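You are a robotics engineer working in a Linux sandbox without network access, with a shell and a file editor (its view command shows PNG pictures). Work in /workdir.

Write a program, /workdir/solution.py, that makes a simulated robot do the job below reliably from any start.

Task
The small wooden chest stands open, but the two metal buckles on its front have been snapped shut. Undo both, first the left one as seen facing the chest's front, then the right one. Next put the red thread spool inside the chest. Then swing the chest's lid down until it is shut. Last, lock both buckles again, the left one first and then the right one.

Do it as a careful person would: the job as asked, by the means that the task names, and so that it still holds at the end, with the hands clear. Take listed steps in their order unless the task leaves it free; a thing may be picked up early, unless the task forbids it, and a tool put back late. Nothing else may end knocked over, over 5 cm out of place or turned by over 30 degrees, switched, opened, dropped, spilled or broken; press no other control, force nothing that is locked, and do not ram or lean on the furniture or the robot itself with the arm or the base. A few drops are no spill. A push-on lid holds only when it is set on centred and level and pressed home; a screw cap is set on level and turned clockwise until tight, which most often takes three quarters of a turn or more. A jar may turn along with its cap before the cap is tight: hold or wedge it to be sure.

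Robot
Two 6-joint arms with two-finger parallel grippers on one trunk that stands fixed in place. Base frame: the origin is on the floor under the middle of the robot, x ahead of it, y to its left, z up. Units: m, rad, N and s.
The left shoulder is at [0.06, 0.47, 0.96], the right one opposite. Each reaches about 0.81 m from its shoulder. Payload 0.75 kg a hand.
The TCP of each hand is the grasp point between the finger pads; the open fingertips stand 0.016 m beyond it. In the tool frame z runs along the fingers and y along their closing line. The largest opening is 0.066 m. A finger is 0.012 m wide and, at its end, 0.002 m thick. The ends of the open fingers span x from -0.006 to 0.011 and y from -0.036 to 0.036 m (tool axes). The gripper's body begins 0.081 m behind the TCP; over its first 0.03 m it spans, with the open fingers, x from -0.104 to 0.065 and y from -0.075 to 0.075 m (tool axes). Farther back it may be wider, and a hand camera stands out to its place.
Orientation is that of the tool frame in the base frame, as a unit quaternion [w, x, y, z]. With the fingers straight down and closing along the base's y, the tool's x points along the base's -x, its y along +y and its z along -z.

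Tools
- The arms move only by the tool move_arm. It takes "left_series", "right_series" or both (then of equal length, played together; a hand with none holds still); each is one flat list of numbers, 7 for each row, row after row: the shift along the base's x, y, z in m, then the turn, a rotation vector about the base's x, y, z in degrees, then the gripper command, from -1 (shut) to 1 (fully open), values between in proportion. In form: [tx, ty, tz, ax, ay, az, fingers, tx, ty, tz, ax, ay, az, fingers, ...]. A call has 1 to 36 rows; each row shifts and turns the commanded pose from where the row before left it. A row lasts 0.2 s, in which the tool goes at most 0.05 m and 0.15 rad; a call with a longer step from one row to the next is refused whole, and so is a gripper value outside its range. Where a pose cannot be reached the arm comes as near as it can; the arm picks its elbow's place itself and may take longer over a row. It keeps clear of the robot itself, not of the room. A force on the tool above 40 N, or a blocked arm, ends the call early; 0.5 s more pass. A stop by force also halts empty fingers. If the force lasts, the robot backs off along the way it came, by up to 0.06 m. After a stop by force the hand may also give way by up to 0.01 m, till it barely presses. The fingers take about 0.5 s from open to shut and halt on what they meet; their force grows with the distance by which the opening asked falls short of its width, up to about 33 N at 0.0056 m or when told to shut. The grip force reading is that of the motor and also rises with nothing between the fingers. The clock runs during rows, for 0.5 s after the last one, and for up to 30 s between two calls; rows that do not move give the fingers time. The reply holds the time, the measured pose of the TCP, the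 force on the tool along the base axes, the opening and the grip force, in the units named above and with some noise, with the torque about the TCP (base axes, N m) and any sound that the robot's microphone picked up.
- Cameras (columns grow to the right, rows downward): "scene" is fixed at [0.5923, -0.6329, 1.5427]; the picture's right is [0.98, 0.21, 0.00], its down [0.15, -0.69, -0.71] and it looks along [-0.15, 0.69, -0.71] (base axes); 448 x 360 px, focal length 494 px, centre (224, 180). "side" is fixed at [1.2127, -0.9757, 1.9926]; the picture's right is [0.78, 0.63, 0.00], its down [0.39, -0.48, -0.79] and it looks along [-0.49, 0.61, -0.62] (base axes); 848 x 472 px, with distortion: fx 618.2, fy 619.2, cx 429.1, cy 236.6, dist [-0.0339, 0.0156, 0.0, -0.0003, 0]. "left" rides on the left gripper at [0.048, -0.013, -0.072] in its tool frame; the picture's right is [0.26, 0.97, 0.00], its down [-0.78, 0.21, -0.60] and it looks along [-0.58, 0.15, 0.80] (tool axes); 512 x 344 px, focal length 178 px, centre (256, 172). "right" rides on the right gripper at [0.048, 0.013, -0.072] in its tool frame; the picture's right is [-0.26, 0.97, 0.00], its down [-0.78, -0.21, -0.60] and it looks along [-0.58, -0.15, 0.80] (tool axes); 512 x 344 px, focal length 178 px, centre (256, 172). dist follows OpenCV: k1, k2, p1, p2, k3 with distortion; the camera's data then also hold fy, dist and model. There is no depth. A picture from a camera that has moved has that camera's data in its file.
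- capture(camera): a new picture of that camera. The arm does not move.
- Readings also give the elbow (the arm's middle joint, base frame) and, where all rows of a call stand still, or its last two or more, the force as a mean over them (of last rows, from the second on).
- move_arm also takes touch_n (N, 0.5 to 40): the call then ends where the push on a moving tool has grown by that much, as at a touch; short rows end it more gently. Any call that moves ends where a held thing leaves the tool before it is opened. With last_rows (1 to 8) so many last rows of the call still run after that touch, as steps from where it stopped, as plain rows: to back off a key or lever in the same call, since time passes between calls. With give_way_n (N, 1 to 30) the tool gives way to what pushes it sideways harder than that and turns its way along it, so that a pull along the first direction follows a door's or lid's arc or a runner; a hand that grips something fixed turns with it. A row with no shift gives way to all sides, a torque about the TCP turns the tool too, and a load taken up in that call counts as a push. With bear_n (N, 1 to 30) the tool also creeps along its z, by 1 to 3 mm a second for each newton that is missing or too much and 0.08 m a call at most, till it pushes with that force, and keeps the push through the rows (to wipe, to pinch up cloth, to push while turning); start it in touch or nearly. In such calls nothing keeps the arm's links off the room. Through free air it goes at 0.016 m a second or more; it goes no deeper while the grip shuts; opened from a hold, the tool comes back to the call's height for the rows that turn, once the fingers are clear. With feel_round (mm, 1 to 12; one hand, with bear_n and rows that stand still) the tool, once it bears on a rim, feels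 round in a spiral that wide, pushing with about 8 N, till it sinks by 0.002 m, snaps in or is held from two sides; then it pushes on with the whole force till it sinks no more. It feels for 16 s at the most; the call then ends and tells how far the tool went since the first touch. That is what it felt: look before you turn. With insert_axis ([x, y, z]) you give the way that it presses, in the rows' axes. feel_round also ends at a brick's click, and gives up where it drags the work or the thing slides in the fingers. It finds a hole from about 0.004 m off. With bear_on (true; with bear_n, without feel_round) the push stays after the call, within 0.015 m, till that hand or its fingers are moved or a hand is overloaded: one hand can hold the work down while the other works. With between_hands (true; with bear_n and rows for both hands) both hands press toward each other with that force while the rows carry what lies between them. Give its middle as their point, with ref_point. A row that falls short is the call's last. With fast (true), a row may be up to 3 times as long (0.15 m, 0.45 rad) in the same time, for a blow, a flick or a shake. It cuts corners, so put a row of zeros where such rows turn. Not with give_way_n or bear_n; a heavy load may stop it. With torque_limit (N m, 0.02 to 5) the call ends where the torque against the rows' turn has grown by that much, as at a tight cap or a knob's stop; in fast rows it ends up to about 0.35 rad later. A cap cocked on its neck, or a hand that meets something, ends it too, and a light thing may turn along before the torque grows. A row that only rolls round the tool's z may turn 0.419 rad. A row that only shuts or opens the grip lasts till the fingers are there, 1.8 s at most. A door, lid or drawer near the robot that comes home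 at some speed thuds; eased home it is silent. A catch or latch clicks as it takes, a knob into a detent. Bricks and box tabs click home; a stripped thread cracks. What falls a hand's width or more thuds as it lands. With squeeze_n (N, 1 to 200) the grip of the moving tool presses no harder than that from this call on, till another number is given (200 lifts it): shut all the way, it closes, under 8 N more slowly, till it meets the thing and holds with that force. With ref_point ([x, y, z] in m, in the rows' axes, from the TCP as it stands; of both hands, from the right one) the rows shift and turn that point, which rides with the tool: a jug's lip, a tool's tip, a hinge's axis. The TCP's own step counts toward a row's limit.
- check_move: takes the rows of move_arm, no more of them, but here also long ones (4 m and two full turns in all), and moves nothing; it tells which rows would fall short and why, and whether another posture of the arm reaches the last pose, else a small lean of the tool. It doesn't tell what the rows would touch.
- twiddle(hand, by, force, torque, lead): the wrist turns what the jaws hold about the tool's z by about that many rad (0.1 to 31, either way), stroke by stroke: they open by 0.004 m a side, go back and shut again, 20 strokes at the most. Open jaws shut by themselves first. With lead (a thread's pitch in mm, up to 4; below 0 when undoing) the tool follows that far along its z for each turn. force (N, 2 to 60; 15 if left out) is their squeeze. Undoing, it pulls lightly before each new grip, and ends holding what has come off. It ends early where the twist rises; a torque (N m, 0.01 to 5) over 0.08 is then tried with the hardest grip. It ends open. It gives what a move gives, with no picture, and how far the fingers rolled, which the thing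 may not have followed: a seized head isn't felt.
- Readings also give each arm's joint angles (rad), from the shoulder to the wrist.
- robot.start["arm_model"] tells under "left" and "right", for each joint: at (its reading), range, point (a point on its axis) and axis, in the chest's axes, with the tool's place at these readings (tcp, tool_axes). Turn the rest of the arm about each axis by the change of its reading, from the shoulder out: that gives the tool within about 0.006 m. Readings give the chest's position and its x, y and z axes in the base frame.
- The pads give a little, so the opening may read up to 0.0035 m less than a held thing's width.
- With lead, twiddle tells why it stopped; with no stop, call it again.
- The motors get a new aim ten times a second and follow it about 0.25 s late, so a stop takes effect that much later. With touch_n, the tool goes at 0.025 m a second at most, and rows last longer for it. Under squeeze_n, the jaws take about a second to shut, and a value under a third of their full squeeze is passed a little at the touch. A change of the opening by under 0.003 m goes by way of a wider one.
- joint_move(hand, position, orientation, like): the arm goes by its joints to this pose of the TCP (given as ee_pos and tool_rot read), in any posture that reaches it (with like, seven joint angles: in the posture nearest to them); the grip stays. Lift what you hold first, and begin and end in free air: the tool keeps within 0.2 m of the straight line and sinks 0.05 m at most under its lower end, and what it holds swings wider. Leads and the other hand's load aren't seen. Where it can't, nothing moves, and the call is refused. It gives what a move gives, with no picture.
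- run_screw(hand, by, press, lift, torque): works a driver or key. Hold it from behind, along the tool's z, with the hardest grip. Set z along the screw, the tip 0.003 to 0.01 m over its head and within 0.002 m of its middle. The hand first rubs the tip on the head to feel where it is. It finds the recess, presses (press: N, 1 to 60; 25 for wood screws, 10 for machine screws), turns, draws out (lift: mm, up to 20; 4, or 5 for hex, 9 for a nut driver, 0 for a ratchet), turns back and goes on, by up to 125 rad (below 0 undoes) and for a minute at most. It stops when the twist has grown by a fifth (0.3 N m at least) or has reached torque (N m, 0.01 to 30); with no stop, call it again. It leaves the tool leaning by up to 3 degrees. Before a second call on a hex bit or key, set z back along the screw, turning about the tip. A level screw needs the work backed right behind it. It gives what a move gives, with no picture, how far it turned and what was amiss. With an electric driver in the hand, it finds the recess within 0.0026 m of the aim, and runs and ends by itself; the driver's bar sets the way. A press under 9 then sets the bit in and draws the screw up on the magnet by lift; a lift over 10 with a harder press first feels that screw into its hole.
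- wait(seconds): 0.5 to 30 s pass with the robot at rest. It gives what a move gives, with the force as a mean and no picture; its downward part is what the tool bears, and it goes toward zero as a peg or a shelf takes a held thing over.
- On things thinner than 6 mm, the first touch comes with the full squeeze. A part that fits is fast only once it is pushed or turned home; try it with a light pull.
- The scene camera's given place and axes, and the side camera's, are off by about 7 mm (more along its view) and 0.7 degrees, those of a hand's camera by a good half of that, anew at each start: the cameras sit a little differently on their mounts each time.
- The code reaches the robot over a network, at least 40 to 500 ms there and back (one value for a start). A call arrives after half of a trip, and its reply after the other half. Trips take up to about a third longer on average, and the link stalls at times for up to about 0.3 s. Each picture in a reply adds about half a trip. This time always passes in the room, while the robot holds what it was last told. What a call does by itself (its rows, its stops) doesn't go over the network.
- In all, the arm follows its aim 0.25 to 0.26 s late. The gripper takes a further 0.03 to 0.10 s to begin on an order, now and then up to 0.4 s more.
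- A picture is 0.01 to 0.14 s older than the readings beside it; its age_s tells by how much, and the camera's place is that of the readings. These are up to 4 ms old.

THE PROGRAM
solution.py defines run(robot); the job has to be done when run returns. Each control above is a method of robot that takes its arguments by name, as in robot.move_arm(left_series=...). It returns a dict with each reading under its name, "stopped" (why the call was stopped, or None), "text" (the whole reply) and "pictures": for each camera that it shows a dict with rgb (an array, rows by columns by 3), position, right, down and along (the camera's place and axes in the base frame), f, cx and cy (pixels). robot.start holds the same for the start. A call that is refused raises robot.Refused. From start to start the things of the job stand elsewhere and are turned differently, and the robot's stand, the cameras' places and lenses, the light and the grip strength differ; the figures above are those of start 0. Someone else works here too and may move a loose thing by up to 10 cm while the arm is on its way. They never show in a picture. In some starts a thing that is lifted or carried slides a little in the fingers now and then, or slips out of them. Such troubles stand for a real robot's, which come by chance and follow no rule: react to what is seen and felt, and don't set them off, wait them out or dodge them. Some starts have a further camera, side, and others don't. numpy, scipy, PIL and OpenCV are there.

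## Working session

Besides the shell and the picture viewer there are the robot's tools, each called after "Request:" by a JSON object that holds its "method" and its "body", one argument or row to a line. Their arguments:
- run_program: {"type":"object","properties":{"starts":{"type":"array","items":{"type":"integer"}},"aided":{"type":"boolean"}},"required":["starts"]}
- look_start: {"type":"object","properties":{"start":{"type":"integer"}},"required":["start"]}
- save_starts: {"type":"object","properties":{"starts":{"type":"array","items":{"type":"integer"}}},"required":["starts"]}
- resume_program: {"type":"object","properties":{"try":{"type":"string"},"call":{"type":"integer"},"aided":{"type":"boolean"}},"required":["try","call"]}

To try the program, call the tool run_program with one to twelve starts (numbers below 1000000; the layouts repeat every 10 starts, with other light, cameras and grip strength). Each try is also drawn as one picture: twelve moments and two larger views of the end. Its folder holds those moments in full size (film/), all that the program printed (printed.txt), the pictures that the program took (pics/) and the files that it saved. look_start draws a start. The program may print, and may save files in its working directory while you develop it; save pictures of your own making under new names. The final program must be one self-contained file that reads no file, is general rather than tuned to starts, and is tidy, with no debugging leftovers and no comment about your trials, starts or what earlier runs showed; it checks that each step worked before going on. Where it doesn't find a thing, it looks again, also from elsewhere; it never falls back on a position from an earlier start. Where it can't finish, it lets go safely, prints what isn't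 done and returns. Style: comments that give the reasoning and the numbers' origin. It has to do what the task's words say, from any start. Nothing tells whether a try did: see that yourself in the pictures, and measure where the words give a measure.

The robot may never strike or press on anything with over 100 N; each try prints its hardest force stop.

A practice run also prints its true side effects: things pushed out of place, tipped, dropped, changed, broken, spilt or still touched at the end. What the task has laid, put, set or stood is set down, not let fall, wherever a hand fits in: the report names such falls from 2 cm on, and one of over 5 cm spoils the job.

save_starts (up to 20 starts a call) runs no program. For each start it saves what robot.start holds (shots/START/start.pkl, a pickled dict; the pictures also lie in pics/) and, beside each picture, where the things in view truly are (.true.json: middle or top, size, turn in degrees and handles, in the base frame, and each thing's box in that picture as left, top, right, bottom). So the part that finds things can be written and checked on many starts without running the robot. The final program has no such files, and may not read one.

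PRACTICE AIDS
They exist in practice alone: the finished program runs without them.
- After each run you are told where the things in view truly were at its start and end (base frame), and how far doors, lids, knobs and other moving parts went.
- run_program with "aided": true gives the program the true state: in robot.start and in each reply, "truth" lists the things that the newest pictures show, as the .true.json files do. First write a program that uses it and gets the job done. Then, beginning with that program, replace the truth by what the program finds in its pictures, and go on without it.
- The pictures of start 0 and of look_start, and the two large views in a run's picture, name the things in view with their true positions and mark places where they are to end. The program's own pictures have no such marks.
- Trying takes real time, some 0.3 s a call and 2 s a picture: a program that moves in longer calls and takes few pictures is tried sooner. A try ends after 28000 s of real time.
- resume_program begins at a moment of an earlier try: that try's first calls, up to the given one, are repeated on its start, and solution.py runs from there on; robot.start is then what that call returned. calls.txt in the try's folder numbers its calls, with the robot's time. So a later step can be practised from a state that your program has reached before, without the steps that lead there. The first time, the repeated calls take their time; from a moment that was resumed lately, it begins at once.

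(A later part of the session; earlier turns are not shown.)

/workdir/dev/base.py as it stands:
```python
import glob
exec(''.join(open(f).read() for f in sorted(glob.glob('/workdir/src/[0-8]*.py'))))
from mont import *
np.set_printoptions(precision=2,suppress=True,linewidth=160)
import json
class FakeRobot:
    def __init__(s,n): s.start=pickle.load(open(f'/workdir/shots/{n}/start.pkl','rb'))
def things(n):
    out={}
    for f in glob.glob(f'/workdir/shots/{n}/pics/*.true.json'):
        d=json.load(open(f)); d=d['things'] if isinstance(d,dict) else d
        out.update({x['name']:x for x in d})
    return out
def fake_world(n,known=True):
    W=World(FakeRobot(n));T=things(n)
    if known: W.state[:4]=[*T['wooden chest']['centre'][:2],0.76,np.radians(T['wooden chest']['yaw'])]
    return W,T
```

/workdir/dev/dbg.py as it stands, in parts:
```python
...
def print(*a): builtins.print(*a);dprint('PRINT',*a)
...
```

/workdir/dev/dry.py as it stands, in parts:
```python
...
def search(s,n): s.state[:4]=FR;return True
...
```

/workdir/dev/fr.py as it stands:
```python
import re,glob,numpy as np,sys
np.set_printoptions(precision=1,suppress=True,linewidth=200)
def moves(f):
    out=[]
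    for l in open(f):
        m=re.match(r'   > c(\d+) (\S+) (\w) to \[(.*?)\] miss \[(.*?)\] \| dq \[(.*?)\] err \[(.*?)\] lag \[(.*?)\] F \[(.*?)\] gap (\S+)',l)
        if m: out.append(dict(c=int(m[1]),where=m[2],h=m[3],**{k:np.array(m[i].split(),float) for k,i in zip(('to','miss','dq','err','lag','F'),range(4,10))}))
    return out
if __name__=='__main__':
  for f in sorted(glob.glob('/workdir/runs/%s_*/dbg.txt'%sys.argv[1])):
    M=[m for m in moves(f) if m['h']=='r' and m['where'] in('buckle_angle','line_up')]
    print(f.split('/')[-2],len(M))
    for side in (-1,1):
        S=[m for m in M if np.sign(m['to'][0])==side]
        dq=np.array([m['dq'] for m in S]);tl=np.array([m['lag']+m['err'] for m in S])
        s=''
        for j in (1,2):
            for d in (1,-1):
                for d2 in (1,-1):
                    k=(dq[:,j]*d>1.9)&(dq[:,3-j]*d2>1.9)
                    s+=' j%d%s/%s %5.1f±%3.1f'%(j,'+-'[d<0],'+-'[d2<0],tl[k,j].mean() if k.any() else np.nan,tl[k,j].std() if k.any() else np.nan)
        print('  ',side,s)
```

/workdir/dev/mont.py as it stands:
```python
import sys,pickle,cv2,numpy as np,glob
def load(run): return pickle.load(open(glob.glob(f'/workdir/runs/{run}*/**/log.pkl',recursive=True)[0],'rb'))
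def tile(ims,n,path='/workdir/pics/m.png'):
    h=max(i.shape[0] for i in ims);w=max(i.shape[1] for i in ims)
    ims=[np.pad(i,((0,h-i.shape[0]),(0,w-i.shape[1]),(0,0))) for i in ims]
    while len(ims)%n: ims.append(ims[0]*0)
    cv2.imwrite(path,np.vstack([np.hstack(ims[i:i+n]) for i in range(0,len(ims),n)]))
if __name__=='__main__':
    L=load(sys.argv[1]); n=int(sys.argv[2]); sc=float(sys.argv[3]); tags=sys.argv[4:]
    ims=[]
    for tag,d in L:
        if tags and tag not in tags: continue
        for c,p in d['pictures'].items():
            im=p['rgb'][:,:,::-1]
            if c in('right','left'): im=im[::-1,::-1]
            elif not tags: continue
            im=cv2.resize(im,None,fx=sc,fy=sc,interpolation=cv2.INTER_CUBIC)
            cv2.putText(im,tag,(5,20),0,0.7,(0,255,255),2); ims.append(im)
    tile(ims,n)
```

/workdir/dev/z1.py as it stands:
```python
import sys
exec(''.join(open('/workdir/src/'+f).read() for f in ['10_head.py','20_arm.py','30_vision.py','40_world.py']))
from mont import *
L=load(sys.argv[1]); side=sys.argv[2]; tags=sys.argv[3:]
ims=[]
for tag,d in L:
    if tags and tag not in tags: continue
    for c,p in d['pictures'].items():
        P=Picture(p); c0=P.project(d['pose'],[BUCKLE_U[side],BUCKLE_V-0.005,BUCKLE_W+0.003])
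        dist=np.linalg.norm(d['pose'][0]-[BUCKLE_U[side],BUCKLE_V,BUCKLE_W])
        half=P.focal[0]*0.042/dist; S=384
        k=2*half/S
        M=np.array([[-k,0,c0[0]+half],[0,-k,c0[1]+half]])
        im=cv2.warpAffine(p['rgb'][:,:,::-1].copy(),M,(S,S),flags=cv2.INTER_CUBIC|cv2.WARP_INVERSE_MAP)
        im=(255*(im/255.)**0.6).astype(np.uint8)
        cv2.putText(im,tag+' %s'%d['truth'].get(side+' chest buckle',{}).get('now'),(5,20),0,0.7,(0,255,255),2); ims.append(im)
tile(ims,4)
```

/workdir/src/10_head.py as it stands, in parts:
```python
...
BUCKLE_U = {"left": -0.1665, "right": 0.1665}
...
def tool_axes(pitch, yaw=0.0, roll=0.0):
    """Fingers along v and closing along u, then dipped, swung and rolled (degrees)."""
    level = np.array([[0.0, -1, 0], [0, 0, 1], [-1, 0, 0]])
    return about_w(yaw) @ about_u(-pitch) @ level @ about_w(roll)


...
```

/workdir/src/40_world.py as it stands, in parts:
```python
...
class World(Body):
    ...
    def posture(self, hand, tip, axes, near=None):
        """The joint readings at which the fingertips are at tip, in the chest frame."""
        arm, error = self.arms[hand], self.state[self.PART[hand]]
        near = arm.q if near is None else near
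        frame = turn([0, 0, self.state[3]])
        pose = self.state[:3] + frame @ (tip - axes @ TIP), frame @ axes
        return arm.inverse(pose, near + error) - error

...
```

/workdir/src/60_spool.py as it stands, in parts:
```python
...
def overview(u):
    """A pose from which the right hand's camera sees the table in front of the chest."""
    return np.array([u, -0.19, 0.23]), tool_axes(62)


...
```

```bash
cd /workdir/dev; cat > fr2.py <<'E'
from fr import *
from collections import defaultdict
E=defaultdict(list);seqs=[]
for f in sorted(glob.glob('/workdir/runs/%s_*/dbg.txt'%sys.argv[1])):
    M=[m for m in moves(f) if m['h']=='r' and m['where']=='line_up']
    k=0
    for a,b in zip(M,M[1:]):
        d=np.linalg.norm(a['to']-b['to'])
        if 14<d<17 and b['c']-a['c']<4: k=0;seqs.append([b])
        elif d<0.2: k+=1;seqs[-1].append(b)
        else: continue
        E[k].append(b['miss'])
for k,v in E.items():
    v=np.array(v);n=np.linalg.norm(v,axis=1);print(k,len(v),'mean',v.mean(0),'sd',v.std(0),'median',np.median(n),'p90',np.percentile(n,90),'max',n.max())
# corrections: shoulder/elbow behaviour by reversal
for j in (0,1,2):
  for name,cond in (('same',lambda a,b:a['lag'][j]*0+ (abs(b['lag'][j]-a['lag'][j])<6)),('rev',lambda a,b:abs(b['lag'][j]-a['lag'][j])>=6)):
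    for moving in (0,1):
        v=np.array([(b['dq'][j],b['err'][j]*np.sign(b['dq'][j]+1e-9)) for s in seqs for a,b in zip(s,s[1:]) if cond(a,b) and (abs(b['dq'][j])>=2)==moving])
        if len(v): print(j,name,'moving',moving,len(v),'overshoot mean %.1f sd %.1f'%(v[:,1].mean(),v[:,1].std()))
for s in seqs[:12]:
    print()
    for b in s: print(b['to'],b['miss'],b['dq'],b['err'],b['lag'])
E
python3 fr2.py 014
```

```text
0 104 mean [ 0.   0.1 -0.1] sd [1.1 1.1 1.7] median 1.514924841926233 p90 3.1682540457491077 max 8.792610533851708
1 64 mean [ 0.3  0.4 -0.3] sd [1.  0.9 1.7] median 1.653628052227015 p90 3.5355879400317085 max 5.379591062525106
2 45 mean [ 0.1 -0.1 -0.7] sd [0.9 1.  1.5] median 1.6792855623746665 p90 3.1895814427609603 max 4.304648650006177
3 34 mean [0.2 0.5 0.5] sd [1. 1. 2.] median 1.769178343966252 p90 4.182534608716707 max 6.003332407921453
0 same moving 0 94 overshoot mean -0.5 sd 1.3
0 same moving 1 30 overshoot mean -0.6 sd 1.9
0 rev moving 1 19 overshoot mean -0.1 sd 1.4
1 same moving 0 60 overshoot mean -0.9 sd 1.9
1 same moving 1 39 overshoot mean -0.6 sd 2.3
1 rev moving 1 44 overshoot mean -1.6 sd 2.8
2 same moving 0 36 overshoot mean -0.5 sd 3.6
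2 same moving 1 44 overshoot mean 1.2 sd 3.8
2 rev moving 1 63 overshoot mean 0.8 sd 4.5

[-166.5  -94.7   78.4] [ 0.4 -0.2 -0.6] [ -9.  51. -71.  30.  12. -45.] [ -3.   1.  -2.  21.   1. -17.] [ 3.  2. 19.  1. -3.  0.]

[-166.5 -110.7   79. ] [ 0.9 -0.3 -0.8] [ -9.  50. -68.  42.   8. -49.] [ 0.  2. -2. -5.  7.  5.] [ 2.  2. 20.  0. -8.  0.]

[166.5 -93.9  78.5] [0.1 0.9 1.4] [ 12.  50. -77. -42.  15.  59.] [ 0.  1. -8. -5.  8.  5.] [-2.  8. 19. -1. -5. -3.]
[166.5 -93.9  78.5] [-0.8  0.5 -1. ] [ 0. -1.  8.  5. -8. -5.] [ 0.  4. -5.  5.  5. -5.] [-2.  8. -2.  0.  3. -5.]
[166.5 -93.9  78.5] [-0.6  0.5 -1.9] [ 0. -4.  5. -5. -5.  5.] [ 3.  4. -2. -7. -3. 10.] [-2. 47. -4. -3.  5. -1.]
[166.5 -93.9  78.5] [-0.1 -1.5 -3.2] [ -3.  -4.   2.   7.   3. -10.] [-1.  2.  5.  0. -1.  3.] [ 3. 49. -5.  2. -1. -6.]

[ 166.5 -108.    82.1] [ 0.2 -0.6  1.1] [ 12.  48. -63. -47.   5.  58.] [ 0. -4.  5.  3. -3. -6.] [-3.  9. 12. -7.  0.  5.]

[-166.5  -93.1   47. ] [0.5 2.3 0.1] [  -7.   51.  -84.  152.   17. -161.] [  0.   6. -11.  -5.   5.   9.] [  2.   3.  23. -12.  -9.  12.]
[-166.5  -93.1   47. ] [ 0.9 -0.9 -3.9] [ 0. -6. 11.  5. -5. -9.] [ -1.   6.  -4.  26.   5. -27.] [  2.  46.  -4. -15.   2.  17.]
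[-166.5  -93.1   47. ] [ 1.9 -1.4 -3.6] [  1.  -6.   4. -26.  -5.  27.] [ -1.   3.   8. -35.  -2.  39.] [ 2. 49. -6. -8.  4.  9.]
[-166.5  -93.1   47. ] [0.4 0.8 1.1] [  1.  -3.  -8.  35.   2. -39.] [-1. -1. -1. -3. -2.  1.] [ 2. 50. 19. -9. -6. 11.]

[-166.5  -98.9   49. ] [-0.4  3.1  4.8] [ -10.   55.  -67.  126.   11. -139.] [  1.  -2.  -9. -16.   4.  19.] [  2.  -2.  10. -11.  -8.  11.]
[-166.5  -98.9   49. ] [ 0.6 -1.4 -1.5] [ -1.   2.   9.  16.  -4. -19.] [ -1.  -1.   4.  14.   0. -16.] [  2.  -3. -19. -18.   3.  18.]
[-166.5  -98.9   49. ] [1.4 1.3 1.5] [  1.   1.  -4. -14.   0.  16.] [ -2.  -1.   1. -35.  -2.  36.] [  2.  -3.   6. -12.   3.  13.]
[-166.5  -98.9   49. ] [-0.4  1.2  1.2] [  2.   1.  -1.  35.   2. -36.] [  1.   0.  -1. -26.  -2.  20.] [ -5.  -3.   6. -14.  -5.  13.]

[-166.5 -104.1   53.9] [-1.9 -0.3  0.4] [-11.  48. -66.  68.  -1. -83.] [  1.  -1.  -1.  28.  -4. -17.] [ 3. -6.  3. -9.  5.  3.]
[-166.5 -104.1   53.9] [-0.6  0.7  1.4] [ -1.   1.   1. -28.   4.  17.] [ 0. -1. -2.  4. -2. -5.] [ 3. -6.  3. -2. -1.  7.]
[-166.5 -104.1   53.9] [ 0.4 -2.7 -3.1] [ 0.  1.  2. -4.  2.  5.] [ -1.   0.   8.  16.  -2. -20.] [  3.  -6. -21.  -1.  -1.   4.]
[-166.5 -104.1   53.9] [ 1.5 -0.1 -0. ] [  1.   0.  -8. -16.   2.  20.] [-2. -1.  0.  2.  3. -5.] [ 3. -6.  3.  7. -1. -3.]

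[-166.5 -115.2   58.2] [ 0.4 -0.7 -2.1] [  -7.   43.  -66.  118.   11. -129.] [ -1.   2.   5. -24.  -5.  35.] [  3. -12.   5.   5.  -2. -10.]
[-166.5 -115.2   58.2] [0.8 1.5 1.1] [  1.  -2.  -5.  24.   5. -35.] [ -2.   1.  -9.  30.   5. -25.] [ 3. 37.  8. -3. -5. -3.]
[-166.5 -115.2   58.2] [-0.5  1.   1.4] [  2.  -1.   9. -30.  -5.  25.] [  0.  -1.   1. -28.  -5.  24.] [ -4.  37. -14.  18.   8. -17.]
[-166.5 -115.2   58.2] [-0.3 -0.4  0.5] [  0.   1.  -1.  28.   5. -24.] [  2.  -2.   4. -28.   2.  35.] [ -4.  37. -14.   3.  -3.  -8.]

[166.5 -92.8  47. ] [ 1.2  0.1 -0.9] [  6.  51. -85. -68.  17.  70.] [-1.  2. -1.  5. -4. -6.] [  0. -10.  12.  20.   2. -10.]
[166.5 -92.8  47. ] [-0.5  0.2  0. ] [ 1. -3.  1. -5.  4.  6.] [-1.  2. -4. -4.  8.  1.] [  0.  38.  12.  22.  -1. -13.]

[166.5 -98.1  48.6] [2.6 1.4 0.9] [ 10.  53. -87. -97.  19. 117.] [  2.   1.  -5. -18. -13.  10.] [ -1. -13.  16.  23.  -4. -17.]
[166.5 -98.1  48.6] [-0.5 -0.3 -2.1] [ -2.  -1.   5.  18.  13. -10.] [ 1.  4. -1. -7.  1.  1.] [  4. -13. -10.  11. -10.  -2.]
[166.5 -98.2  48.6] [-0.5 -0.8  1.1] [-1. -4.  2.  7. -1. -1.] [ -2.  -4.   5.  17.   5. -26.] [  4.  40. -11.   7. -10.  -2.]
[166.5 -98.1  48.6] [2.3 0.5 2.3] [  2.   4.  -5. -17.  -5.  26.] [ -3.  -2.  -2.   1.  -2. -11.] [  0. -13.  13.  16.   3. -12.]

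[166.5 -98.4  48.7] [ 0.8  0.1 -0.6] [ 13.  44. -73. -58.   8.  77.] [  0.   2.  -3. -10.  -1.   8.] [ -3. -10.   9.   3.  -4.  -5.]

[166.5 -98.6  48.8] [-0.6 -0.2 -1.3] [ 13.  49. -71. -59.   9.  76.] [  0.   2.   1.  11.   1. -11.] [ -3. -11.   5.  -9.  -5.   5.]
[166.5 -98.6  48.8] [-1.   0.5 -0.1] [  0.  -2.  -1. -11.  -1.  11.] [ 2.  1. -2. -1.  1.  3.] [-3. 40.  5. -3. -5.  0.]
```

```bash
cd /workdir/dev; cat > fr3.py <<'E'
from fr import *
for f in sorted(glob.glob('/workdir/runs/%s_*/dbg.txt'%sys.argv[1])):
    M=[m for m in moves(f) if m['h']=='r'];print(f.split('/')[-2])
    slow=[b for a,b in zip(M,M[1:]) if a['where']==b['where']=='line_up' and np.linalg.norm(a['to']-b['to'])<17]
    for j in (1,2):
        for d in (1,-1):
            print('   j%d'%j,'+-'[d<0],' '.join(('%d'%(m['lag'][j]+m['err'][j]))+('L' if m['to'][0]<0 else 'R')+('*' if abs(m['dq'][j])>30 else '') for m in slow if (m['dq'][j]+m['err'][j])*d>=2 and m['dq'][j]*d>0))
E
python3 fr3.py 014 | head -35
```

```text
014_start1
   j1 + 3L* 4L* 9R* 5R* 9L* -4L* -7L* -10L* -8R* -12R* -15R -8R* -9R* -5R* -19R* -17R -20R*
   j1 - 51R 52L 49L 36L 36R
   j2 + -7R -6R 0R -8L 2L -15L -13L -13L -11R -6R -14R
   j2 - 17L* 18L* 11R* 17R* 12L* 18L 1L* 7L 5L 2L* 3L 10L* -1L 11R* 11R* 11R 6R* 6R* 3R 5R* 3R 18R* 18R 23R*
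014_start12
   j1 + 4L* -11L* -8L -14L* -5R* -10R*
   j1 - 30L
   j2 + -25L -24L -19L -23L
   j2 - 22L* -1L* 1L* -5L -9R* -1R*
014_start15
   j1 + 3L* 0L* 6R* 5R* 1L* -8L* -4L -12L* -13L* -8R* -9R*
   j1 - 
   j2 + -11L
   j2 - 16L* 19L* 19L 13R* 13R* 16L* 9L* 4L 19L* 16L 16L* 16R* 16R*
014_start2
   j1 + 4L* 7L* 8R* 10R 9R* 10L* -4L* -3L 0L -6L* -3R* -3R* -11R* -9R -9R* -6R -7R -9R* -9R* -8R* -8R
   j1 - 42R 38R 41R
   j2 + -16R -13R -11R -20R -21R -21R -26R
   j2 - 23L* 13L* 13R* 10R 16R* 3L* 2L* 2L 9L* -1L 6R* 1R 1R 3R* -5R 9R* 5R 8R* 2R 0R -5R* 1R* 4R* 0R
014_start3
   j1 + 4L* 10L 6L* 5R* 5R* 12L* -7L* -5L -6L* -3L* -3R* -5R* -6R*
   j1 - 53L 43L 45R 41R
   j2 + -4L -12L -3L -11L -15L -21R -13R
   j2 - 19L* 11L 13L* 16R* 13R* -1L* 5L* 2L 2L* 4L* -3R* -3R 8R* 6R 8R* 7R 1R
014_start4
   j1 + 8L* 5L* 9R* -13R* -9R -13R* -18L* -16L -7L* -7L -7L* -6L
   j1 - 38L 38L 39L
   j2 + -10L -10L
   j2 - 13L* 17L* 7R* 3R* -4R 0R* 11L* 10L 6L 5L* 2L 5L* -4L -6L
014_start6
   j1 + 6L* 5L* 7R* -16R* -16R -18R* -17R -25L* -22L -3L* -4L* -4L* -5L -5L* -4R* -7R* -4R -5R* -2R -1R*
   j1 - 35L 37L 36L 39R
   j2 + -4R -6R -19L -16L -19L -17R -10R
   j2 - 12L* 15L* 16R* 8R 6R* 5R 5R* 6R 11L* 10L -4L* 5L* 0L* 3L* 4R* 2R 5R* -1R 14R* 7R 4R*
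```

```bash
cd /workdir/dev; cat > fr4.py <<'E'
from fr import *
for f in sorted(glob.glob('/workdir/runs/%s_*/dbg.txt'%sys.argv[1])):
    M=[m for m in moves(f) if m['h']=='r'];ev=[]
    for a,b in zip(M,M[1:]):
        if a['where']==b['where']=='line_up' and 14<np.linalg.norm(a['to']-b['to'])<17 and b['dq'][1]>30: ev.append((b['c'],'(%d,%d)'%tuple((b['lag']+b['err'])[1:3])))
    for l in open(f):
        m=re.match(r'   ! (\d+) (\S+) (\S+) t \S+ (.*)',l)
        if m: ev.append((int(m[1]),m[3][:6]+':'+('LEFT' if 'left the tool' in m[4] else m[4][2:60].strip("']"))))
    print(f.split('/')[-2],' '.join(e[1] for e in sorted(ev)))
E
python3 fr4.py 014
```

```text
014_start1 (3,17) (4,18) (9,11) (5,17) (9,12) pull_l:LEFT (-4,1) pull_l:LEFT (-7,2) (-10,10) push_l:heard: click (-8,11) pull_l:LEFT (-12,11) pull_l:LEFT (-8,6) pull_l:LEFT (-9,6) pull_l:LEFT (-5,5) pull_l:LEFT (-19,18) (-20,23) push_l:heard: click
014_start12 (4,22) pull_l:LEFT (-11,-1) (-14,1) (-5,-9) (-10,-1) take_r:stops so far: 1, the hardest at 40 N', 'stopped in row 1 (
014_start15 (3,16) (0,19) (6,13) (5,13) (1,16) pull_l:LEFT (-8,9) pull_l:LEFT (-12,19) (-13,16) push_l:heard: click (-8,16) (-9,16) push_l:heard: click
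014_start2 (4,23) (7,13) (8,13) (9,16) (10,3) pull_l:LEFT (-4,2) (-6,9) push_l:heard: click (-3,6) pull_l:LEFT (-3,3) pull_l:LEFT (-11,9) (-9,8) (-9,-5) (-9,1) (-8,4)
014_start3 (4,19) (6,13) (5,16) (5,13) (12,-1) pull_l:LEFT (-7,5) pull_l:LEFT (-6,2) (-3,4) push_l:heard: click (-3,-3) pull_l:LEFT (-5,8) (-6,8) push_l:heard: click
014_start4 (8,13) (5,17) (9,7) pull_l:LEFT (-13,3) (-13,0) (-18,11) pull_l:LEFT (-7,5) (-7,5)
014_start6 (6,12) (5,15) (7,16) pull_l:LEFT (-16,6) (-18,5) (-25,11) pull_l:LEFT (-3,-4) pull_l:LEFT (-4,5) pull_l:LEFT (-4,0) (-5,3) push_l:heard: click (-4,4) pull_l:LEFT (-7,5) pull_l:LEFT (-5,14) (-1,4) push_l:heard: click
014_start7 (4,18) (8,13) (8,9) (5,19) lower_:heard: thud (9,12) pull_l:LEFT (-6,10) (-6,8) push_l:heard: click (-2,6) pull_l:LEFT (-7,4) (-8,8) push_l:heard: click
014_start8 (4,21) (6,16) (4,18) (5,17) (6,15) pull_l:LEFT (-2,-1) pull_l:LEFT (-3,6) pull_l:LEFT (-5,13)
014_start9 (1,23) (5,17) (4,12) (3,15) (7,16) pull_l:LEFT (-5,1) pull_l:LEFT (-7,10) pull_l:LEFT (-9,9) (-12,10) push_l:heard: click
```

```bash
cd /workdir/dev; cat > bk.py <<'E'
import re,glob,sys
for f in sorted(glob.glob('/workdir/runs/%s_*/dbg.txt'%sys.argv[1]),key=lambda f:int(f.split('start')[1].split('/')[0])):
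    s='';true={};prev=None
    for l in open(f):
        for k,v in re.findall(r'([LR])B=(-?\d+)',l): true[k]=v
        m=re.match(r"  = buckle_angle \['(\w)\w+'.*?\] (\S+)",l)
        if m:
            if m[1]!=prev: s+='\n    '+m[1]+':';prev=m[1]
            s+=' %d(%s)'%(float(m[2]),true.get(m[1].upper(),'?'))
        if 'pinch at' in l and float(l.split()[-1])>30: s+=' g%.0f'%float(l.split()[-1])
        if 'left the tool' in l: s+=' slip%s'%re.search(r'row (\d+)',l)[1]
        if 'click' in l: s+=' CLICK'
        if '= push_loop' in l: s+=' push'
        if 'FAILED' in l: s+=' FAILED'+l[9:50].strip()
    print(f.split('/')[-2],s)
E
python3 bk.py 014
```

```text
014_start1 
    l: 167(170) g37 105(106) push 6(3)
    r: 170(170) g37 117(117) push 3(3)
    l: 8(3) g36 slip6 30(31) g37 slip7 56(62) g37 115(116) CLICK push 166(170)
    r: 7(3) g36 slip6 27(28) g37 slip5 28(29) g37 slip6 29(29) g37 slip5 31(37) g36 slip8 75(77) g38 122(122) CLICK push FAILEDthe right buckle doesn't go all the way
014_start2 
    l: 170(170) g37 109(110) push 4(3)
    r: 170(170) g38 102(102) push 5(5)
    l: 6(3) g36 slip6 25(23) g37 108(109) CLICK push 168(170)
    r: 7(5) g37 slip6 30(27) g36 slip5 25(26) g37 120(119) push 174(170) push 174(170) push 174(170) push FAILEDthe right buckle doesn't go all the way
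014_start3 
    l: 167(170) g37 105(106) push 4(3)
    r: 166(170) g37 104(105) push 4(2)
    l: 5(3) g37 slip5 25(20) g36 slip5 31(35) g37 124(128) CLICK push 163(170)
    r: 6(2) g36 slip6 30(32) g37 122(126) CLICK push 163(170)
014_start4 
    l: 168(170) g37 105(107) push 6(4)
    r: 167(170) g37 slip4 147(148) g38 107(109) push 3(0)
    l: 8(4) g37 slip6 29(35) g38 123(125) FAILEDthe right hand doesn't get to the buckle
014_start6 
    l: 167(170) g38 99(100) push 4(2)
    r: 166(170) g37 slip6 137(138) g37 101(103) push 9(6)
    l: 7(2) g37 slip5 22(21) g36 slip5 24(26) g38 slip3 37(48) g37 128(131) CLICK push 164(170)
    r: 12(6) g36 slip5 24(20) g38 slip7 50(55) g37 115(117) CLICK push 167(170)
014_start7 
    l: 170(170) g37 104(104) push 3(4)
    r: 169(170) g37 110(111) push 5(4)
    l: 7(4) g37 slip8 38(45) g38 124(124) CLICK push 168(170)
    r: 7(4) g37 slip8 33(42) g37 119(119) CLICK push 171(170)
014_start8 
    l: 168(170) g37 104(105) push 4(2)
    r: 170(170) g37 104(104) push 5(5)
    l: 5(2) g37 slip4 5(1) g37 slip6 29(30) g38 slip7 61(65) FAILEDthe right hand doesn't get to the buckle
014_start9 
    l: 167(170) g38 99(102) push 9(5)
    r: 167(170) g37 104(106) push 9(6)
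    l: 9(5) g37 slip5 29(22) g36 slip5 28(29) g38 slip6 55(63) g37 115(118) CLICK push 163(170) FAILEDthe right buckle can't be made out ['run
014_start12 
    l: 169(170) g37 slip4 144(146) g37 109(110) push 3(1)
    r: 170(170) g37 108(108) push 2(0) g50 FAILEDthe fingers missed the right strap ['<mo
014_start15 
    l: 168(170) g37 108(109) push 3(2)
    r: 169(170) g37 104(104) push 3(2)
    l: 5(2) g37 slip8 37(44) g38 slip7 71(74) g37 116(120) CLICK push 163(170)
    r: 5(2) g37 113(115) CLICK push 164(170)
```

```bash
cd /workdir/dev; grep -n -A46 "push_loop \['left', 115" ../runs/014_start1/dbg.txt | cut -c1-190 | grep -v "fit 0" | tail -34; grep -n "line_up right" ../runs/014_start1/dbg.txt | cut -d: -f2 | cut -d' ' -f1 | tr '\n' ' '
```

```text
224-42 c169 t225 buckle_angle right tip [-167.8 -140.9   73.1] gap 66.0 | L=-0 LB=170 LLS=-0 RB=3 RLS=-6 C(0.602 0.008 -46) S[ 86.  -23.3 133. ] tilt 0
226-  = buckle_angle ['left'] 166.0
227-   > c170 swing_buckle r to [-166.5 -170.   170. ] miss [-0.1  0.9  2.8] | dq [  21 -259   66  376  132 -386] err [-2 -3 -3 11 -2 -8] lag [ -4  38 -18   2   2  -6] F [ 9 16 -6] gap 66.0
228-   > c171 swing_buckle r to [ 166.5 -170.   170. ] miss [-2.4 -0.6 -3.6] | dq [ -798    68  -101  1413   103 -1890] err [ 2  3  5  6  1 13] lag [  3 -12   2   8   1 -10] F [-18  -4  -1] 
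229-   > c172 buckle_angle r to [ 166.5 -138.   130. ] miss [-3.3 -0.9 -2.9] | dq [  28  143 -103   36  -54  -44] err [ 5  1  6 -6  0  8] lag [ -4 -11   5  11  11  -4] F [-16  -6   4] gap 66
230-43 c173 t232 buckle_angle right tip [ 163.2 -138.9  127. ] gap 66.0 | L=-0 LB=170 LLS=-0 RB=3 RLS=-6 C(0.602 0.008 -46) S[ 86.  -23.3 133. ] tilt 0
232-   > c174 buckle_angle r to [ 166.5 -138.    75. ] miss [-2.9 -3.6 -4.3] | dq [  -2  106   18  258  -72 -279] err [ 2 -1 12 -7  1 10] lag [  4 -10 -18   8  11   0] F [-4 -1  5] gap 66.0
233-44 c175 t233 buckle_angle right tip [ 163.6 -141.6   70.7] gap 66.0 | L=-0 LB=170 LLS=-0 RB=3 RLS=-6 C(0.602 0.008 -46) S[ 86.  -23.3 133. ] tilt 0
235-  = buckle_angle ['right'] 7.0
236-   > c176 line_up r to [ 166.5 -107.8   52. ] miss [-2.3 -0.8 -2.7] | dq [  22  121 -163  -57    1   71] err [ 3  2  5  3 -2  6] lag [ -2 -11   9  18   2 -13] F [-18  -6   6] gap 50.1
237-45 c177 t235 line_up right tip [ 164.2 -108.6   49.3] gap 50.1 | L=-0 LB=170 LLS=-0 RB=3 RLS=-6 C(0.602 0.008 -46) S[ 86.  -23.3 133. ] tilt 0
239-   > c178 line_up r to [166.5 -92.8  47. ] miss [ 1.2  0.1 -0.9] | dq [  6  51 -85 -68  17  70] err [-1  2 -1  5 -4 -6] lag [  0 -10  12  20   2 -10] F [-20  -7   5] gap 50.1
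240-   > c179 line_up r to [166.5 -92.8  47. ] miss [-0.5  0.2  0. ] | dq [ 1 -3  1 -5  4  6] err [-1  2 -4 -4  8  1] lag [  0  38  12  22  -1 -13] F [-2 -1 -8] gap 50.1
241-      pinch at [165.8 -91.2  49.9] gap 36.4
242-   ! 181 move_arm pull_loop t 242.2 ['stopped in row 6 (right hand): the held thing left the tool; the commanded pose is now the measured one']
243-   > c181 pull_loop r to [ 166.5 -108.1   76.2] miss [ -0.4   0.5 -19.7] | dq [-12 -96  83 -30  13  29] err [  1  38   4  86 -26 -90] lag [0 0 0 0 0 0] F [-9 -4  3] gap 28.5
244-  = pull_loop ['right', 7.0, 118.0] None
245-   > c183 swing_buckle r to [ 166.  -126.9   62. ] miss [3.3 3.5 3.9] | dq [-17 -60  97  83  -7 -99] err [ -1   2 -12   3  -6 -13] lag [  5  38 -11   5  12   5] F [18  6 -9] gap 50.6
246-   > c184 buckle_angle r to [ 166.5 -138.   130. ] miss [5.3 3.1 1.9] | dq [ -10 -152   25 -255   97  280] err [ -1   6 -15 -18 -11  10] lag [  5  38 -11  20   4 -12] F [16  6 -7] gap 65
247-46 c185 t246 buckle_angle right tip [ 171.8 -134.9  131.9] gap 65.4 | L=-0 LB=170 LLS=-0 RB=28 RLS=-5 C(0.602 0.008 -46) S[ 86.  -23.3 133. ] tilt 0
249-   > c186 buckle_angle r to [ 166.5 -138.    75. ] miss [ 0.9 -2.3 -0.3] | dq [   2   96   47  264  -71 -280] err [ -2  -6  15  29 -10 -41] lag [ -1  -8 -19   3  10   6] F [4 0 4] gap 65
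250-47 c187 t247 buckle_angle right tip [ 167.4 -140.3   74.7] gap 65.4 | L=-0 LB=170 LLS=-0 RB=28 RLS=-5 C(0.602 0.008 -46) S[ 86.  -23.3 133. ] tilt 0
252-  = buckle_angle ['right'] 27.0
253-   > c188 line_up r to [ 166.5 -113.2   53.6] miss [-0.2 -0.2  1. ] | dq [  23  107 -129  -65    1   93] err [  0  -4   9  32  -8 -37] lag [ -1 -11  11  15  -4 -10] F [-16  -6   6] gap 5
254-48 c189 t249 line_up right tip [ 166.3 -113.3   54.6] gap 50.4 | L=-0 LB=170 LLS=-0 RB=28 RLS=-5 C(0.602 0.008 -46) S[ 86.  -23.3 133. ] tilt 0
256-   > c190 line_up r to [166.5 -98.1  48.6] miss [2.6 1.4 0.9] | dq [ 10  53 -87 -97  19 117] err [  2   1  -5 -18 -13  10] lag [ -1 -13  16  23  -4 -17] F [-19  -6   5] gap 50.4
257-   > c191 line_up r to [166.5 -98.1  48.6] miss [-0.5 -0.3 -2.1] | dq [ -2  -1   5  18  13 -10] err [ 1  4 -1 -7  1  1] lag [  4 -13 -10  11 -10  -2] F [2 2 4] gap 50.4
258-   > c192 line_up r to [166.5 -98.2  48.6] miss [-0.5 -0.8  1.1] | dq [-1 -4  2  7 -1 -1] err [ -2  -4   5  17   5 -26] lag [  4  40 -11   7 -10  -2] F [ 18   8 -10] gap 50.4
259-   > c193 line_up r to [166.5 -98.1  48.6] miss [2.3 0.5 2.3] | dq [  2   4  -5 -17  -5  26] err [ -3  -2  -2   1  -2 -11] lag [  0 -13  13  16   3 -12] F [-17  -7   6] gap 50.4
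260-      pinch at [166.  -96.1  48.9] gap 37.2
261-   ! 195 move_arm pull_loop t 256.9 ['stopped in row 5 (right hand): the held thing left the tool; the commanded pose is now the measured one']
262-   > c195 pull_loop r to [ 166.5 -106.7   75.8] miss [  0.4   0.6 -15.7] | dq [-11 -78  46 -56  32  58] err [  0  31   2  71 -22 -88] lag [0 0 0 0 0 0] F [-7 -3  4] gap 28.7
263-  = pull_loop ['right', 27.0, 118.0] None
264-   > c197 swing_buckle r to [ 167.  -126.    65.2] miss [ 0.7  0.1 -0.3] | dq [-17 -60  98  86  -7 -94] err [  1   2  -6 -32   1  20] lag [  4  38 -11  15   2  -3] F [18  6 -8] gap 50.3
4 7 12 15 31 34 37 40 45 48 51 54 57 60 63 
```

```bash
cd /workdir/dev; sed -i "s/exec(''.join(open('\/workdir\/src\/'+f).read() for f in \['10_head.py','20_arm.py','30_vision.py','40_world.py'\]))/from base import */; s/half=P.focal\[0\]\*0.042/half=P.focal[0]*0.035/" z1.py; python3 z1.py 014_start1/ right 44 45 47 48 57 59 60 63 2>&1 | tail -3; ls -d ../runs/014_start1*; sed -i "s#def load(run): .*#def load(run): return pickle.load(open(sorted(glob.glob(f'/workdir/runs/{run}*/log.pkl'),key=len)[0],'rb'))#" mont.py; python3 z1.py 014_start1 right 44 45 47 48 57 59 60 63
```

```text
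    def load(run): return pickle.load(open(glob.glob(f'/workdir/runs/{run}*/**/log.pkl',recursive=True)[0],'rb'))
                                           ~~~~~~~~~~~~~~~~~~~~~~~~~~~~~~~~~~~~~~~~~~~~~~~~~~~~~~~~~~~~^^^
IndexError: list index out of range
../runs/014_start1
../runs/014_start12
../runs/014_start15
```

View /workdir/pics/m.png

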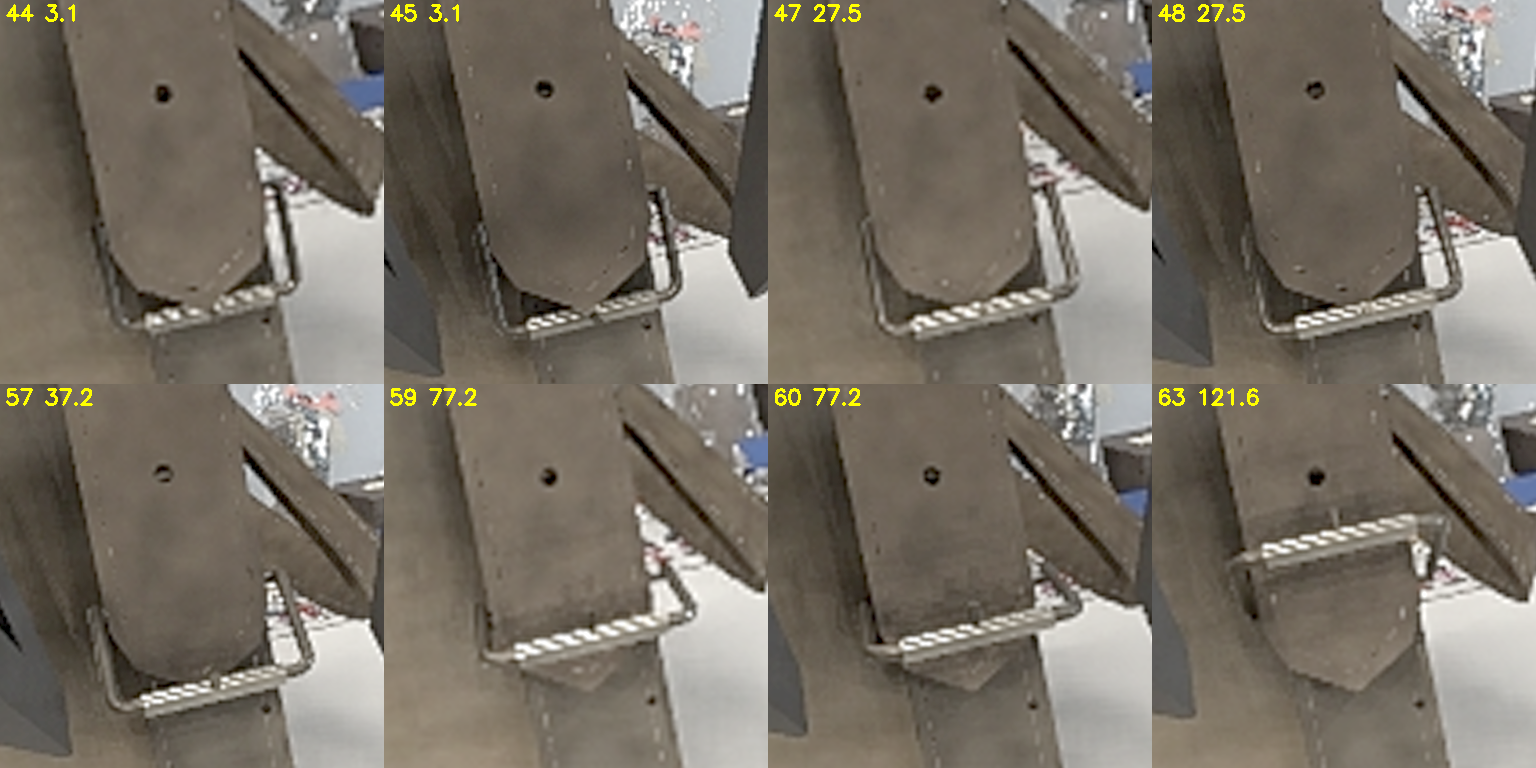

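```bash
cd /workdir/dev; export OMP_NUM_THREADS=1; cat > q1.py <<'E'
from base import *
for n in (0,1,3,8):
    W,T=fake_world(n);W.arms['right'].q=W.posture('right',*overview(-0.05))
    for side in ('left','right'):
        s=''
        for p in (30,34,38,41,44,48,52):
            r=[]
            for pt in ((-0.138,0.13),(-0.091,0.042),(-0.1,0.085)):
                r.append(W.posture('right',np.r_[BUCKLE_U[side],pt],tool_axes(p))[4])
            s+=' %d:%s'%(p,np.array(r))
        print(n,side,s)
E
python3 -u q1.py; grep -B12 -A3 "stopped in row 1" ../runs/014_start12/dbg.txt | cut -c1-330; grep -B8 FAILED ../runs/014_start9/dbg.txt | cut -c1-200
```

```text
0 left  30:[0.39 0.47 0.41] 34:[0.31 0.37 0.32] 38:[0.25 0.28 0.24] 41:[0.24 0.23 0.22] 44:[0.26 0.2  0.22] 48:[0.33 0.22 0.28] 52:[0.42 0.29 0.37]
0 right  30:[0.49 0.5  0.47] 34:[0.44 0.43 0.41] 38:[0.42 0.37 0.38] 41:[0.42 0.35 0.37] 44:[0.44 0.35 0.39] 48:[0.49 0.38 0.44] 52:[0.56 0.45 0.51]
1 left  30:[0.31 0.36 0.31] 34:[0.25 0.27 0.24] 38:[0.23 0.21 0.21] 41:[0.26 0.2  0.23] 44:[0.31 0.23 0.28] 48:[0.39 0.31 0.37] 52:[0.5  0.41 0.47]
1 right  30:[0.43 0.41 0.4 ] 34:[0.4  0.36 0.37] 38:[0.4  0.34 0.37] 41:[0.43 0.36 0.39] 44:[0.47 0.39 0.44] 48:[0.54 0.46 0.52] 52:[0.63 0.55 0.61]
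3 left  30:[0.42 0.4  0.39] 34:[0.39 0.35 0.36] 38:[0.4  0.34 0.37] 41:[0.43 0.36 0.39] 44:[0.47 0.39 0.44] 48:[0.54 0.47 0.52] 52:[0.63 0.56 0.62]
3 right  30:[0.31 0.35 0.31] 34:[0.25 0.26 0.24] 38:[0.23 0.21 0.21] 41:[0.26 0.2  0.23] 44:[0.31 0.24 0.29] 48:[0.4  0.32 0.38] 52:[0.51 0.42 0.49]
8 left  30:[0.5  0.5  0.48] 34:[0.45 0.43 0.42] 38:[0.43 0.38 0.39] 41:[0.44 0.37 0.39] 44:[0.46 0.37 0.41] 48:[0.51 0.4  0.46] 52:[0.57 0.47 0.53]
8 right  30:[0.39 0.47 0.41] 34:[0.3  0.37 0.31] 38:[0.24 0.27 0.23] 41:[0.23 0.21 0.2 ] 44:[0.25 0.18 0.21] 48:[0.32 0.21 0.27] 52:[0.41 0.28 0.36]
27 c103 t164 lid_angle right tip [  99.6 -216.9  240.6] gap 60.3 | L=50 LB=1 LLS=57 RB=0 RLS=56 C(0.599 0.011 -45) S[ 87.  -17.7 133. ] tilt 0
      fit 0.72 [ 0.9  1.3 -0.1]
28 c104 t164 lid_angle scene | L=50 LB=1 LLS=57 RB=0 RLS=56 C(0.599 0.011 -45) S[ 87.  -17.7 133. ] tilt 0
      fit 0.66 [-0.5  1.1 -0.5]
  = lid_angle [32.0, 54.0] 51.0
   > c105 take_right_strap r to [176.  -54.7 245.6] miss [4.3 4.5 0.6] | dq [ -39  573 -821   66  116    6] err [  0  19 -30 -11  -6  20] lag [ 8 -7 -3  4 19  8] F [-26  -8  -3] gap 50.3
29 c106 t169 take_right_strap right tip [180.2 -50.2 246.1] gap 50.3 | L=49 LB=1 LLS=57 RB=0 RLS=56 C(0.599 0.011 -45) S[ 87.  -17.7 133. ] tilt 0
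      fit 0.62 [ 0.2 -0.1 -0.5]
   > c107 take_right_strap r to [175.9 -11.4 220.6] miss [1.2 5.7 5.6] | dq [  33  213 -318 -122   77  149] err [  1  34 -73 -14  18  24] lag [-1  1 -3 -1 16 15] F [-33 -13  -3] gap 50.3
   > c108 take_right_strap r to [175.9 -11.4 220.6] miss [1.1 6.5 4.9] | dq [ -1 -34  73  14 -18 -24] err [  2  34 -68  -9   9  18] lag [ -1  56 -25  -6  27  22] F [ 9  3 -6] gap 50.3
   > c109 take_right_strap r to [176.  -11.4 220.6] miss [ 4.9  6.1 12.3] | dq [ -2 -34  68   9  -9 -18] err [ -2  27 -71  -9   2  13] lag [  8  63 -25 -10  31  29] F [33 13 -1] gap 50.3
   > c110 take_right_strap r to [176.  -11.4 220.6] miss [ 1.3  6.8 19.6] | dq [  2 -27  71   9  -2 -13] err [  2  21 -79  -9  10  17] lag [ -1  69 -25 -15  31  29] F [12  5 -5] gap 50.3
   ! 111 move_arm take_right_strap t 176.2 ['stops so far: 1, the hardest at 40 N', 'stopped in row 1 (right hand): the force on the tool passed its limit at 40 N (the readings are from after the stop); the commanded pose is now the measured one']
      pinch at [177.2  -4.3 241.1] gap 50.3
   FAILED the fingers missed the right strap ['<module>', 'run', 'run', 'shut_lid', 'take_right_strap']
Traceback (most recent call last):
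46 c186 t269 buckle_angle right tip [ 162.9 -140.2  127.5] gap 65.7 | L=-0 LB=170 LLS=0 RB=6 RLS=-4 C(0.566 -0.028 -45) S[ 86.3 -24.  133. ] tilt 0
      fit 0.64 [-1.5  1.6  0.8]
   > c187 buckle_angle r to [ 166.5 -138.    75. ] miss [-1.6 -1.1 -0.6] | dq [  -4  105   32  283  -82 -311] err [ -1   0  -2 -23  12  21] lag [  1 -10  -9   5   8   0] F [4 2 5] gap 65.7
47 c188 t271 buckle_angle right tip [ 164.9 -139.1   74.4] gap 65.7 | L=-0 LB=170 LLS=0 RB=6 RLS=-4 C(0.566 -0.028 -45) S[ 86.3 -24.  133. ] tilt 0
      fit 0.80 [ 0.1 -0.9  0.5]
   FAILED the right buckle can't be made out ['run', 'run', 'swing_buckle', 'g', 'buckle_angle']
```

```bash
cd /workdir/dev; grep -E "^   (>|!)" ../runs/014_start12/dbg.txt | sed -n '28,72p' | cut -c1-200
```

```text
   > c47 swing_buckle r to [-166.5 -170.   170. ] miss [-0.   1.8  4.8] | dq [  18 -245   54  221  172 -222] err [ 0 -4 -7  0  3 -5] lag [ -6  35 -23   9   2 -12] F [ 9 15 -4] gap 66.0
   > c48 swing_buckle r to [ 166.5 -170.   170. ] miss [-2.8  2.4 -2.5] | dq [ -757   109  -164   987   140 -1433] err [  6  11 -13  -9  10  33] lag [  1 -15  -3   9   3 -14] F [-19  -5  -1] gap 66.0
   > c49 buckle_angle r to [ 166.5 -138.   130. ] miss [-3.2  2.6  0.2] | dq [ 24 134 -92  16 -57 -29] err [ 5  4 -8  2  4 22] lag [-5 -9 -3  5 13 -7] F [-20  -7   1] gap 66.0
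   > c51 buckle_angle r to [ 166.5 -138.    75. ] miss [-5.2  1.4  1.9] | dq [  -1   81   53  136 -109 -178] err [ 7 -4  1  6  6  7] lag [ -5  -7 -25   6  15   1] F [5 0 5] gap 66.0
   > c53 line_up r to [ 166.5 -108.9   83.5] miss [-1.9  0.6  0.6] | dq [  18   74 -168 -136   57  150] err [ 2  0 -3  0  5 16] lag [ -2  -9  -3  14   9 -11] F [-21  -8   2] gap 49.7
   > c55 line_up r to [166.5 -93.9  78.5] miss [ 0.2  0.5 -0.7] | dq [  7  57 -87 -39  18  38] err [ 0  4 -6 -3  4  6] lag [-1 -9 -3 14 12 -3] F [-25 -10   3] gap 49.7
   > c57 pull_loop r to [ 166.5 -110.1   62.3] miss [-0.6  1.   2.6] | dq [ -13  -30  117   96  -70 -120] err [ 1 -3 -1  0  0 -3] lag [  5  -7 -25   9  19   7] F [5 4 6] gap 37.5
   > c59 swing_buckle r to [ 167.4 -130.5   66.6] miss [-0.5  2.1 -1.6] | dq [-16 -66 110  68 -26 -84] err [ 4  7 -5  0 -8  5] lag [  5  35 -25   9  19   7] F [21  7 -6] gap 50.5
   > c60 buckle_angle r to [ 166.5 -138.   130. ] miss [1.3 3.3 1.8] | dq [  -9 -130   -2 -134  115  146] err [  1   5 -11   2  -5  10] lag [ 5 35 -3 13 14  0] F [-3  0 -9] gap 66.0
   > c62 buckle_angle r to [ 166.5 -138.    75. ] miss [ 0.6 -1.1  1.9] | dq [   1   86   52  134  -99 -167] err [ 0 -8  9 -2 -7  4] lag [  5  -6 -25   9  18   9] F [5 0 6] gap 66.0
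   > c64 line_up r to [ 166.5 -125.1   84.8] miss [-1.7  1.8 -0. ] | dq [ 12  25 -84 -73  44  82] err [ 5  1  0  2 -8  2] lag [ -1 -10  -2  14  10   5] F [-20  -7   3] gap 50.1
   > c67 line_up r to [ 166.5 -110.1   79.8] miss [0.5 0.2 0.4] | dq [  7  51 -77 -45  18  62] err [ -2   0   1  12   0 -20] lag [  1 -10  -2  15   6   6] F [-22  -8   2] gap 13.1
   > c68 push_loop r to [166.5 -96.4  47.6] miss [1.1 0.  0.7] | dq [ 13  97 -72   5 -27   5] err [-2  1 -4 -5  5 -1] lag [  0 -10  -1  21   6  -1] F [-26 -12   6] gap 13.1
   > c69 swing_buckle r to [ 167.6 -116.4   53.3] miss [ 1.9  1.7 -0.6] | dq [-16 -70 121  76 -33 -88] err [ -1   8 -14  -8   4   4] lag [  6  37 -21  11  14   9] F [22  8 -7] gap 13.1
   > c70 buckle_angle r to [ 166.5 -138.   130. ] miss [2.  1.7 1.8] | dq [ -15 -195   81 -103  102  116] err [ -1   4 -14 -12   6   8] lag [  6  37 -21  21   6  -1] F [21  8 -5] gap 66.0
   > c72 buckle_angle r to [ 166.5 -138.    75. ] miss [-0.7 -1.7 -1.3] | dq [   2   84   57  149 -111 -167] err [ -2  -2   9  20   0 -27] lag [  0  -9 -25   9  14  10] F [4 1 4] gap 66.0
   > c74 swing_buckle r to [ 166.5 -170.   170. ] miss [2.  1.1 3.4] | dq [ -27 -231   52 -167  151  181] err [-3 -1 -7  2  1  1] lag [  5  39 -20  17   9   1] F [18  6 -4] gap 66.0
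   > c75 find_spool r to [  -0. -190.  230.] miss [3.3 5.5 8.6] | dq [ 371 -161  -47 -501  330  708] err [ -3   4 -27  -6   3  -3] lag [ 0 39 -3 18 10  1] F [-1 -2 -9] gap 66.0
   > c77 pick_spool r to [  13.  -154.8   61.6] miss [ 1.6 -2.6  0.5] | dq [  -96   268   379  1413  -669 -1593] err [ -2  -7   1 -74  -1  60] lag [  3  -9 -25  16  15   2] F [2 1 4] gap 66.0
   > c79 pick_spool r to [   4.  -111.9   24. ] miss [-0.6 -3.3 -0.1] | dq [  39  182 -203    2  -23   26] err [ 0 -8 12 -9  1  7] lag [ -2 -13  -3  13  15   2] F [-12  -9   7] gap 66.0
   > c80 pick_spool r to [   4.  -111.9   24. ] miss [-0.7 -0.9 -0.5] | dq [  0   8 -12   9  -1  -7] err [ 2 -2  4 -5 -5 -1] lag [ -2 -17   3   7  15  11] F [-11  -9  10] gap 66.0
   > c82 set_spool_down r to [   3.6 -112.1  196. ] miss [-0.1  6.5  8.3] | dq [   0 -295 -124 -879  274  931] err [  0   8 -34  -1  12   3] lag [-2 38  5  7 12  5] F [-1 -1 -9] gap 23.2
   > c83 set_spool_down r to [ 84.8 -16.4 196. ] miss [ 0.6  6.8 -7.4] | dq [ -68  437 -759 -266  276  365] err [  1  46 -61   0  10   2] lag [  2 -16  -2   7  17   7] F [-31 -19  -5] gap 23.2
   > c85 set_spool_down r to [ 84.8 -16.4 145. ] miss [ 0.7  3.8 -1.7] | dq [  -1  -31  206   48 -164  -58] err [ -1  19 -27   5   2  -5] lag [  2  44 -25   4  19  11] F [33 21 -2] gap 23.2
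   > c86 set_spool_down r to [ 84.8 -16.4 145. ] miss [ 1.   2.7 -1. ] | dq [  1 -19  27  -5  -2   5] err [ -1  14 -22   1   3  -2] lag [  2  52 -25   7  20   7] F [14  8 -5] gap 23.2
   > c87 set_spool_down r to [ 84.8 -16.4 145. ] miss [1.7 3.  2.9] | dq [  1 -14  22  -1  -3   2] err [ -1  13 -31  -8  12   9] lag [  2  59 -25   7  20   6] F [-4 -2 -9] gap 23.2
   > c88 set_spool_down r to [ 84.8 -16.4 145. ] miss [ 2.2  5.2 13.1] | dq [  1 -13  31   8 -12  -9] err [ -1   1 -31  -2  -1   5] lag [  2  65 -25   7  26   9] F [24 14 -3] gap 23.2
   > c89 set_spool_down r to [ 84.8 -16.4 132. ] miss [2.3 5.2 5.2] | dq [  1  10  54  15 -32 -21] err [ -1  11 -26   2  -7  -5] lag [  2  -2 -25   6  26  12] F [6 4 7] gap 23.2
   > c91 set_spool_down r to [ 84.8 -38.4 183.4] miss [ 1.1  6.4 17.2] | dq [  -8 -167  137   -4   39    6] err [  1   0 -40  -3   4  -1] lag [  3  66 -25   7  19  11] F [28 18  0] gap 60.3
   > c92 find_spool r to [  -0. -190.  230.] miss [ 0.7  6.  23.1] | dq [ 134 -476  540 -224  272  266] err [ -1 -19 -32   1   1 -10] lag [ -2  66 -25   6  19  11] F [17 12  3] gap 60.3
   > c97 tip_lid l to [-208.   110.1  210.3] miss [ 1.1 -0.2  2.2] | dq [-148  268 -274 -168  -42   87] err [ 2 -2 -4  2  0 -5] lag [ 3  2 22  3  6 -4] F [-10   1   5] gap 65.8
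   > c99 tip_lid l to [-167.   110.1  210.3] miss [-0.1 -0.  -2.6] | dq [  60   54 -124   38   54   24] err [ 1  0  1 -1 11 12] lag [-3  1 20 -4 -6 -7] F [-13   6   3] gap 65.8
   > c101 tip_lid l to [-167.    61.   208.4] miss [ 1.  -3.6  0.4] | dq [ 135  -39   85  173  -13 -873] err [  3   1  -3 -13  -1   4] lag [-2  1  0 -4  8  5] F [ 2 -1  7] gap 40.3
   > c102 lid_angle r to [ 100. -220.  220.] miss [-0.4  3.1 20.6] | dq [-293 -113  420  632 -472 -770] err [  9 -27 -19 -38  -1  41] lag [  3  59 -25   5  26  10] F [17  7  1] gap 60.3
   > c105 take_right_strap r to [176.  -54.7 245.6] miss [4.3 4.5 0.6] | dq [ -39  573 -821   66  116    6] err [  0  19 -30 -11  -6  20] lag [ 8 -7 -3  4 19  8] F [-26  -8  -3] gap 50.3
   > c107 take_right_strap r to [175.9 -11.4 220.6] miss [1.2 5.7 5.6] | dq [  33  213 -318 -122   77  149] err [  1  34 -73 -14  18  24] lag [-1  1 -3 -1 16 15] F [-33 -13  -3] gap 50.3
   > c108 take_right_strap r to [175.9 -11.4 220.6] miss [1.1 6.5 4.9] | dq [ -1 -34  73  14 -18 -24] err [  2  34 -68  -9   9  18] lag [ -1  56 -25  -6  27  22] F [ 9  3 -6] gap 50.3
   > c109 take_right_strap r to [176.  -11.4 220.6] miss [ 4.9  6.1 12.3] | dq [ -2 -34  68   9  -9 -18] err [ -2  27 -71  -9   2  13] lag [  8  63 -25 -10  31  29] F [33 13 -1] gap 50.3
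   > c110 take_right_strap r to [176.  -11.4 220.6] miss [ 1.3  6.8 19.6] | dq [  2 -27  71   9  -2 -13] err [  2  21 -79  -9  10  17] lag [ -1  69 -25 -15  31  29] F [12  5 -5] gap 50.3
   ! 111 move_arm take_right_strap t 176.2 ['stops so far: 1, the hardest at 40 N', 'stopped in row 1 (right hand): the force on the tool passed its limit at 40 N (the readings are from after the stop
```

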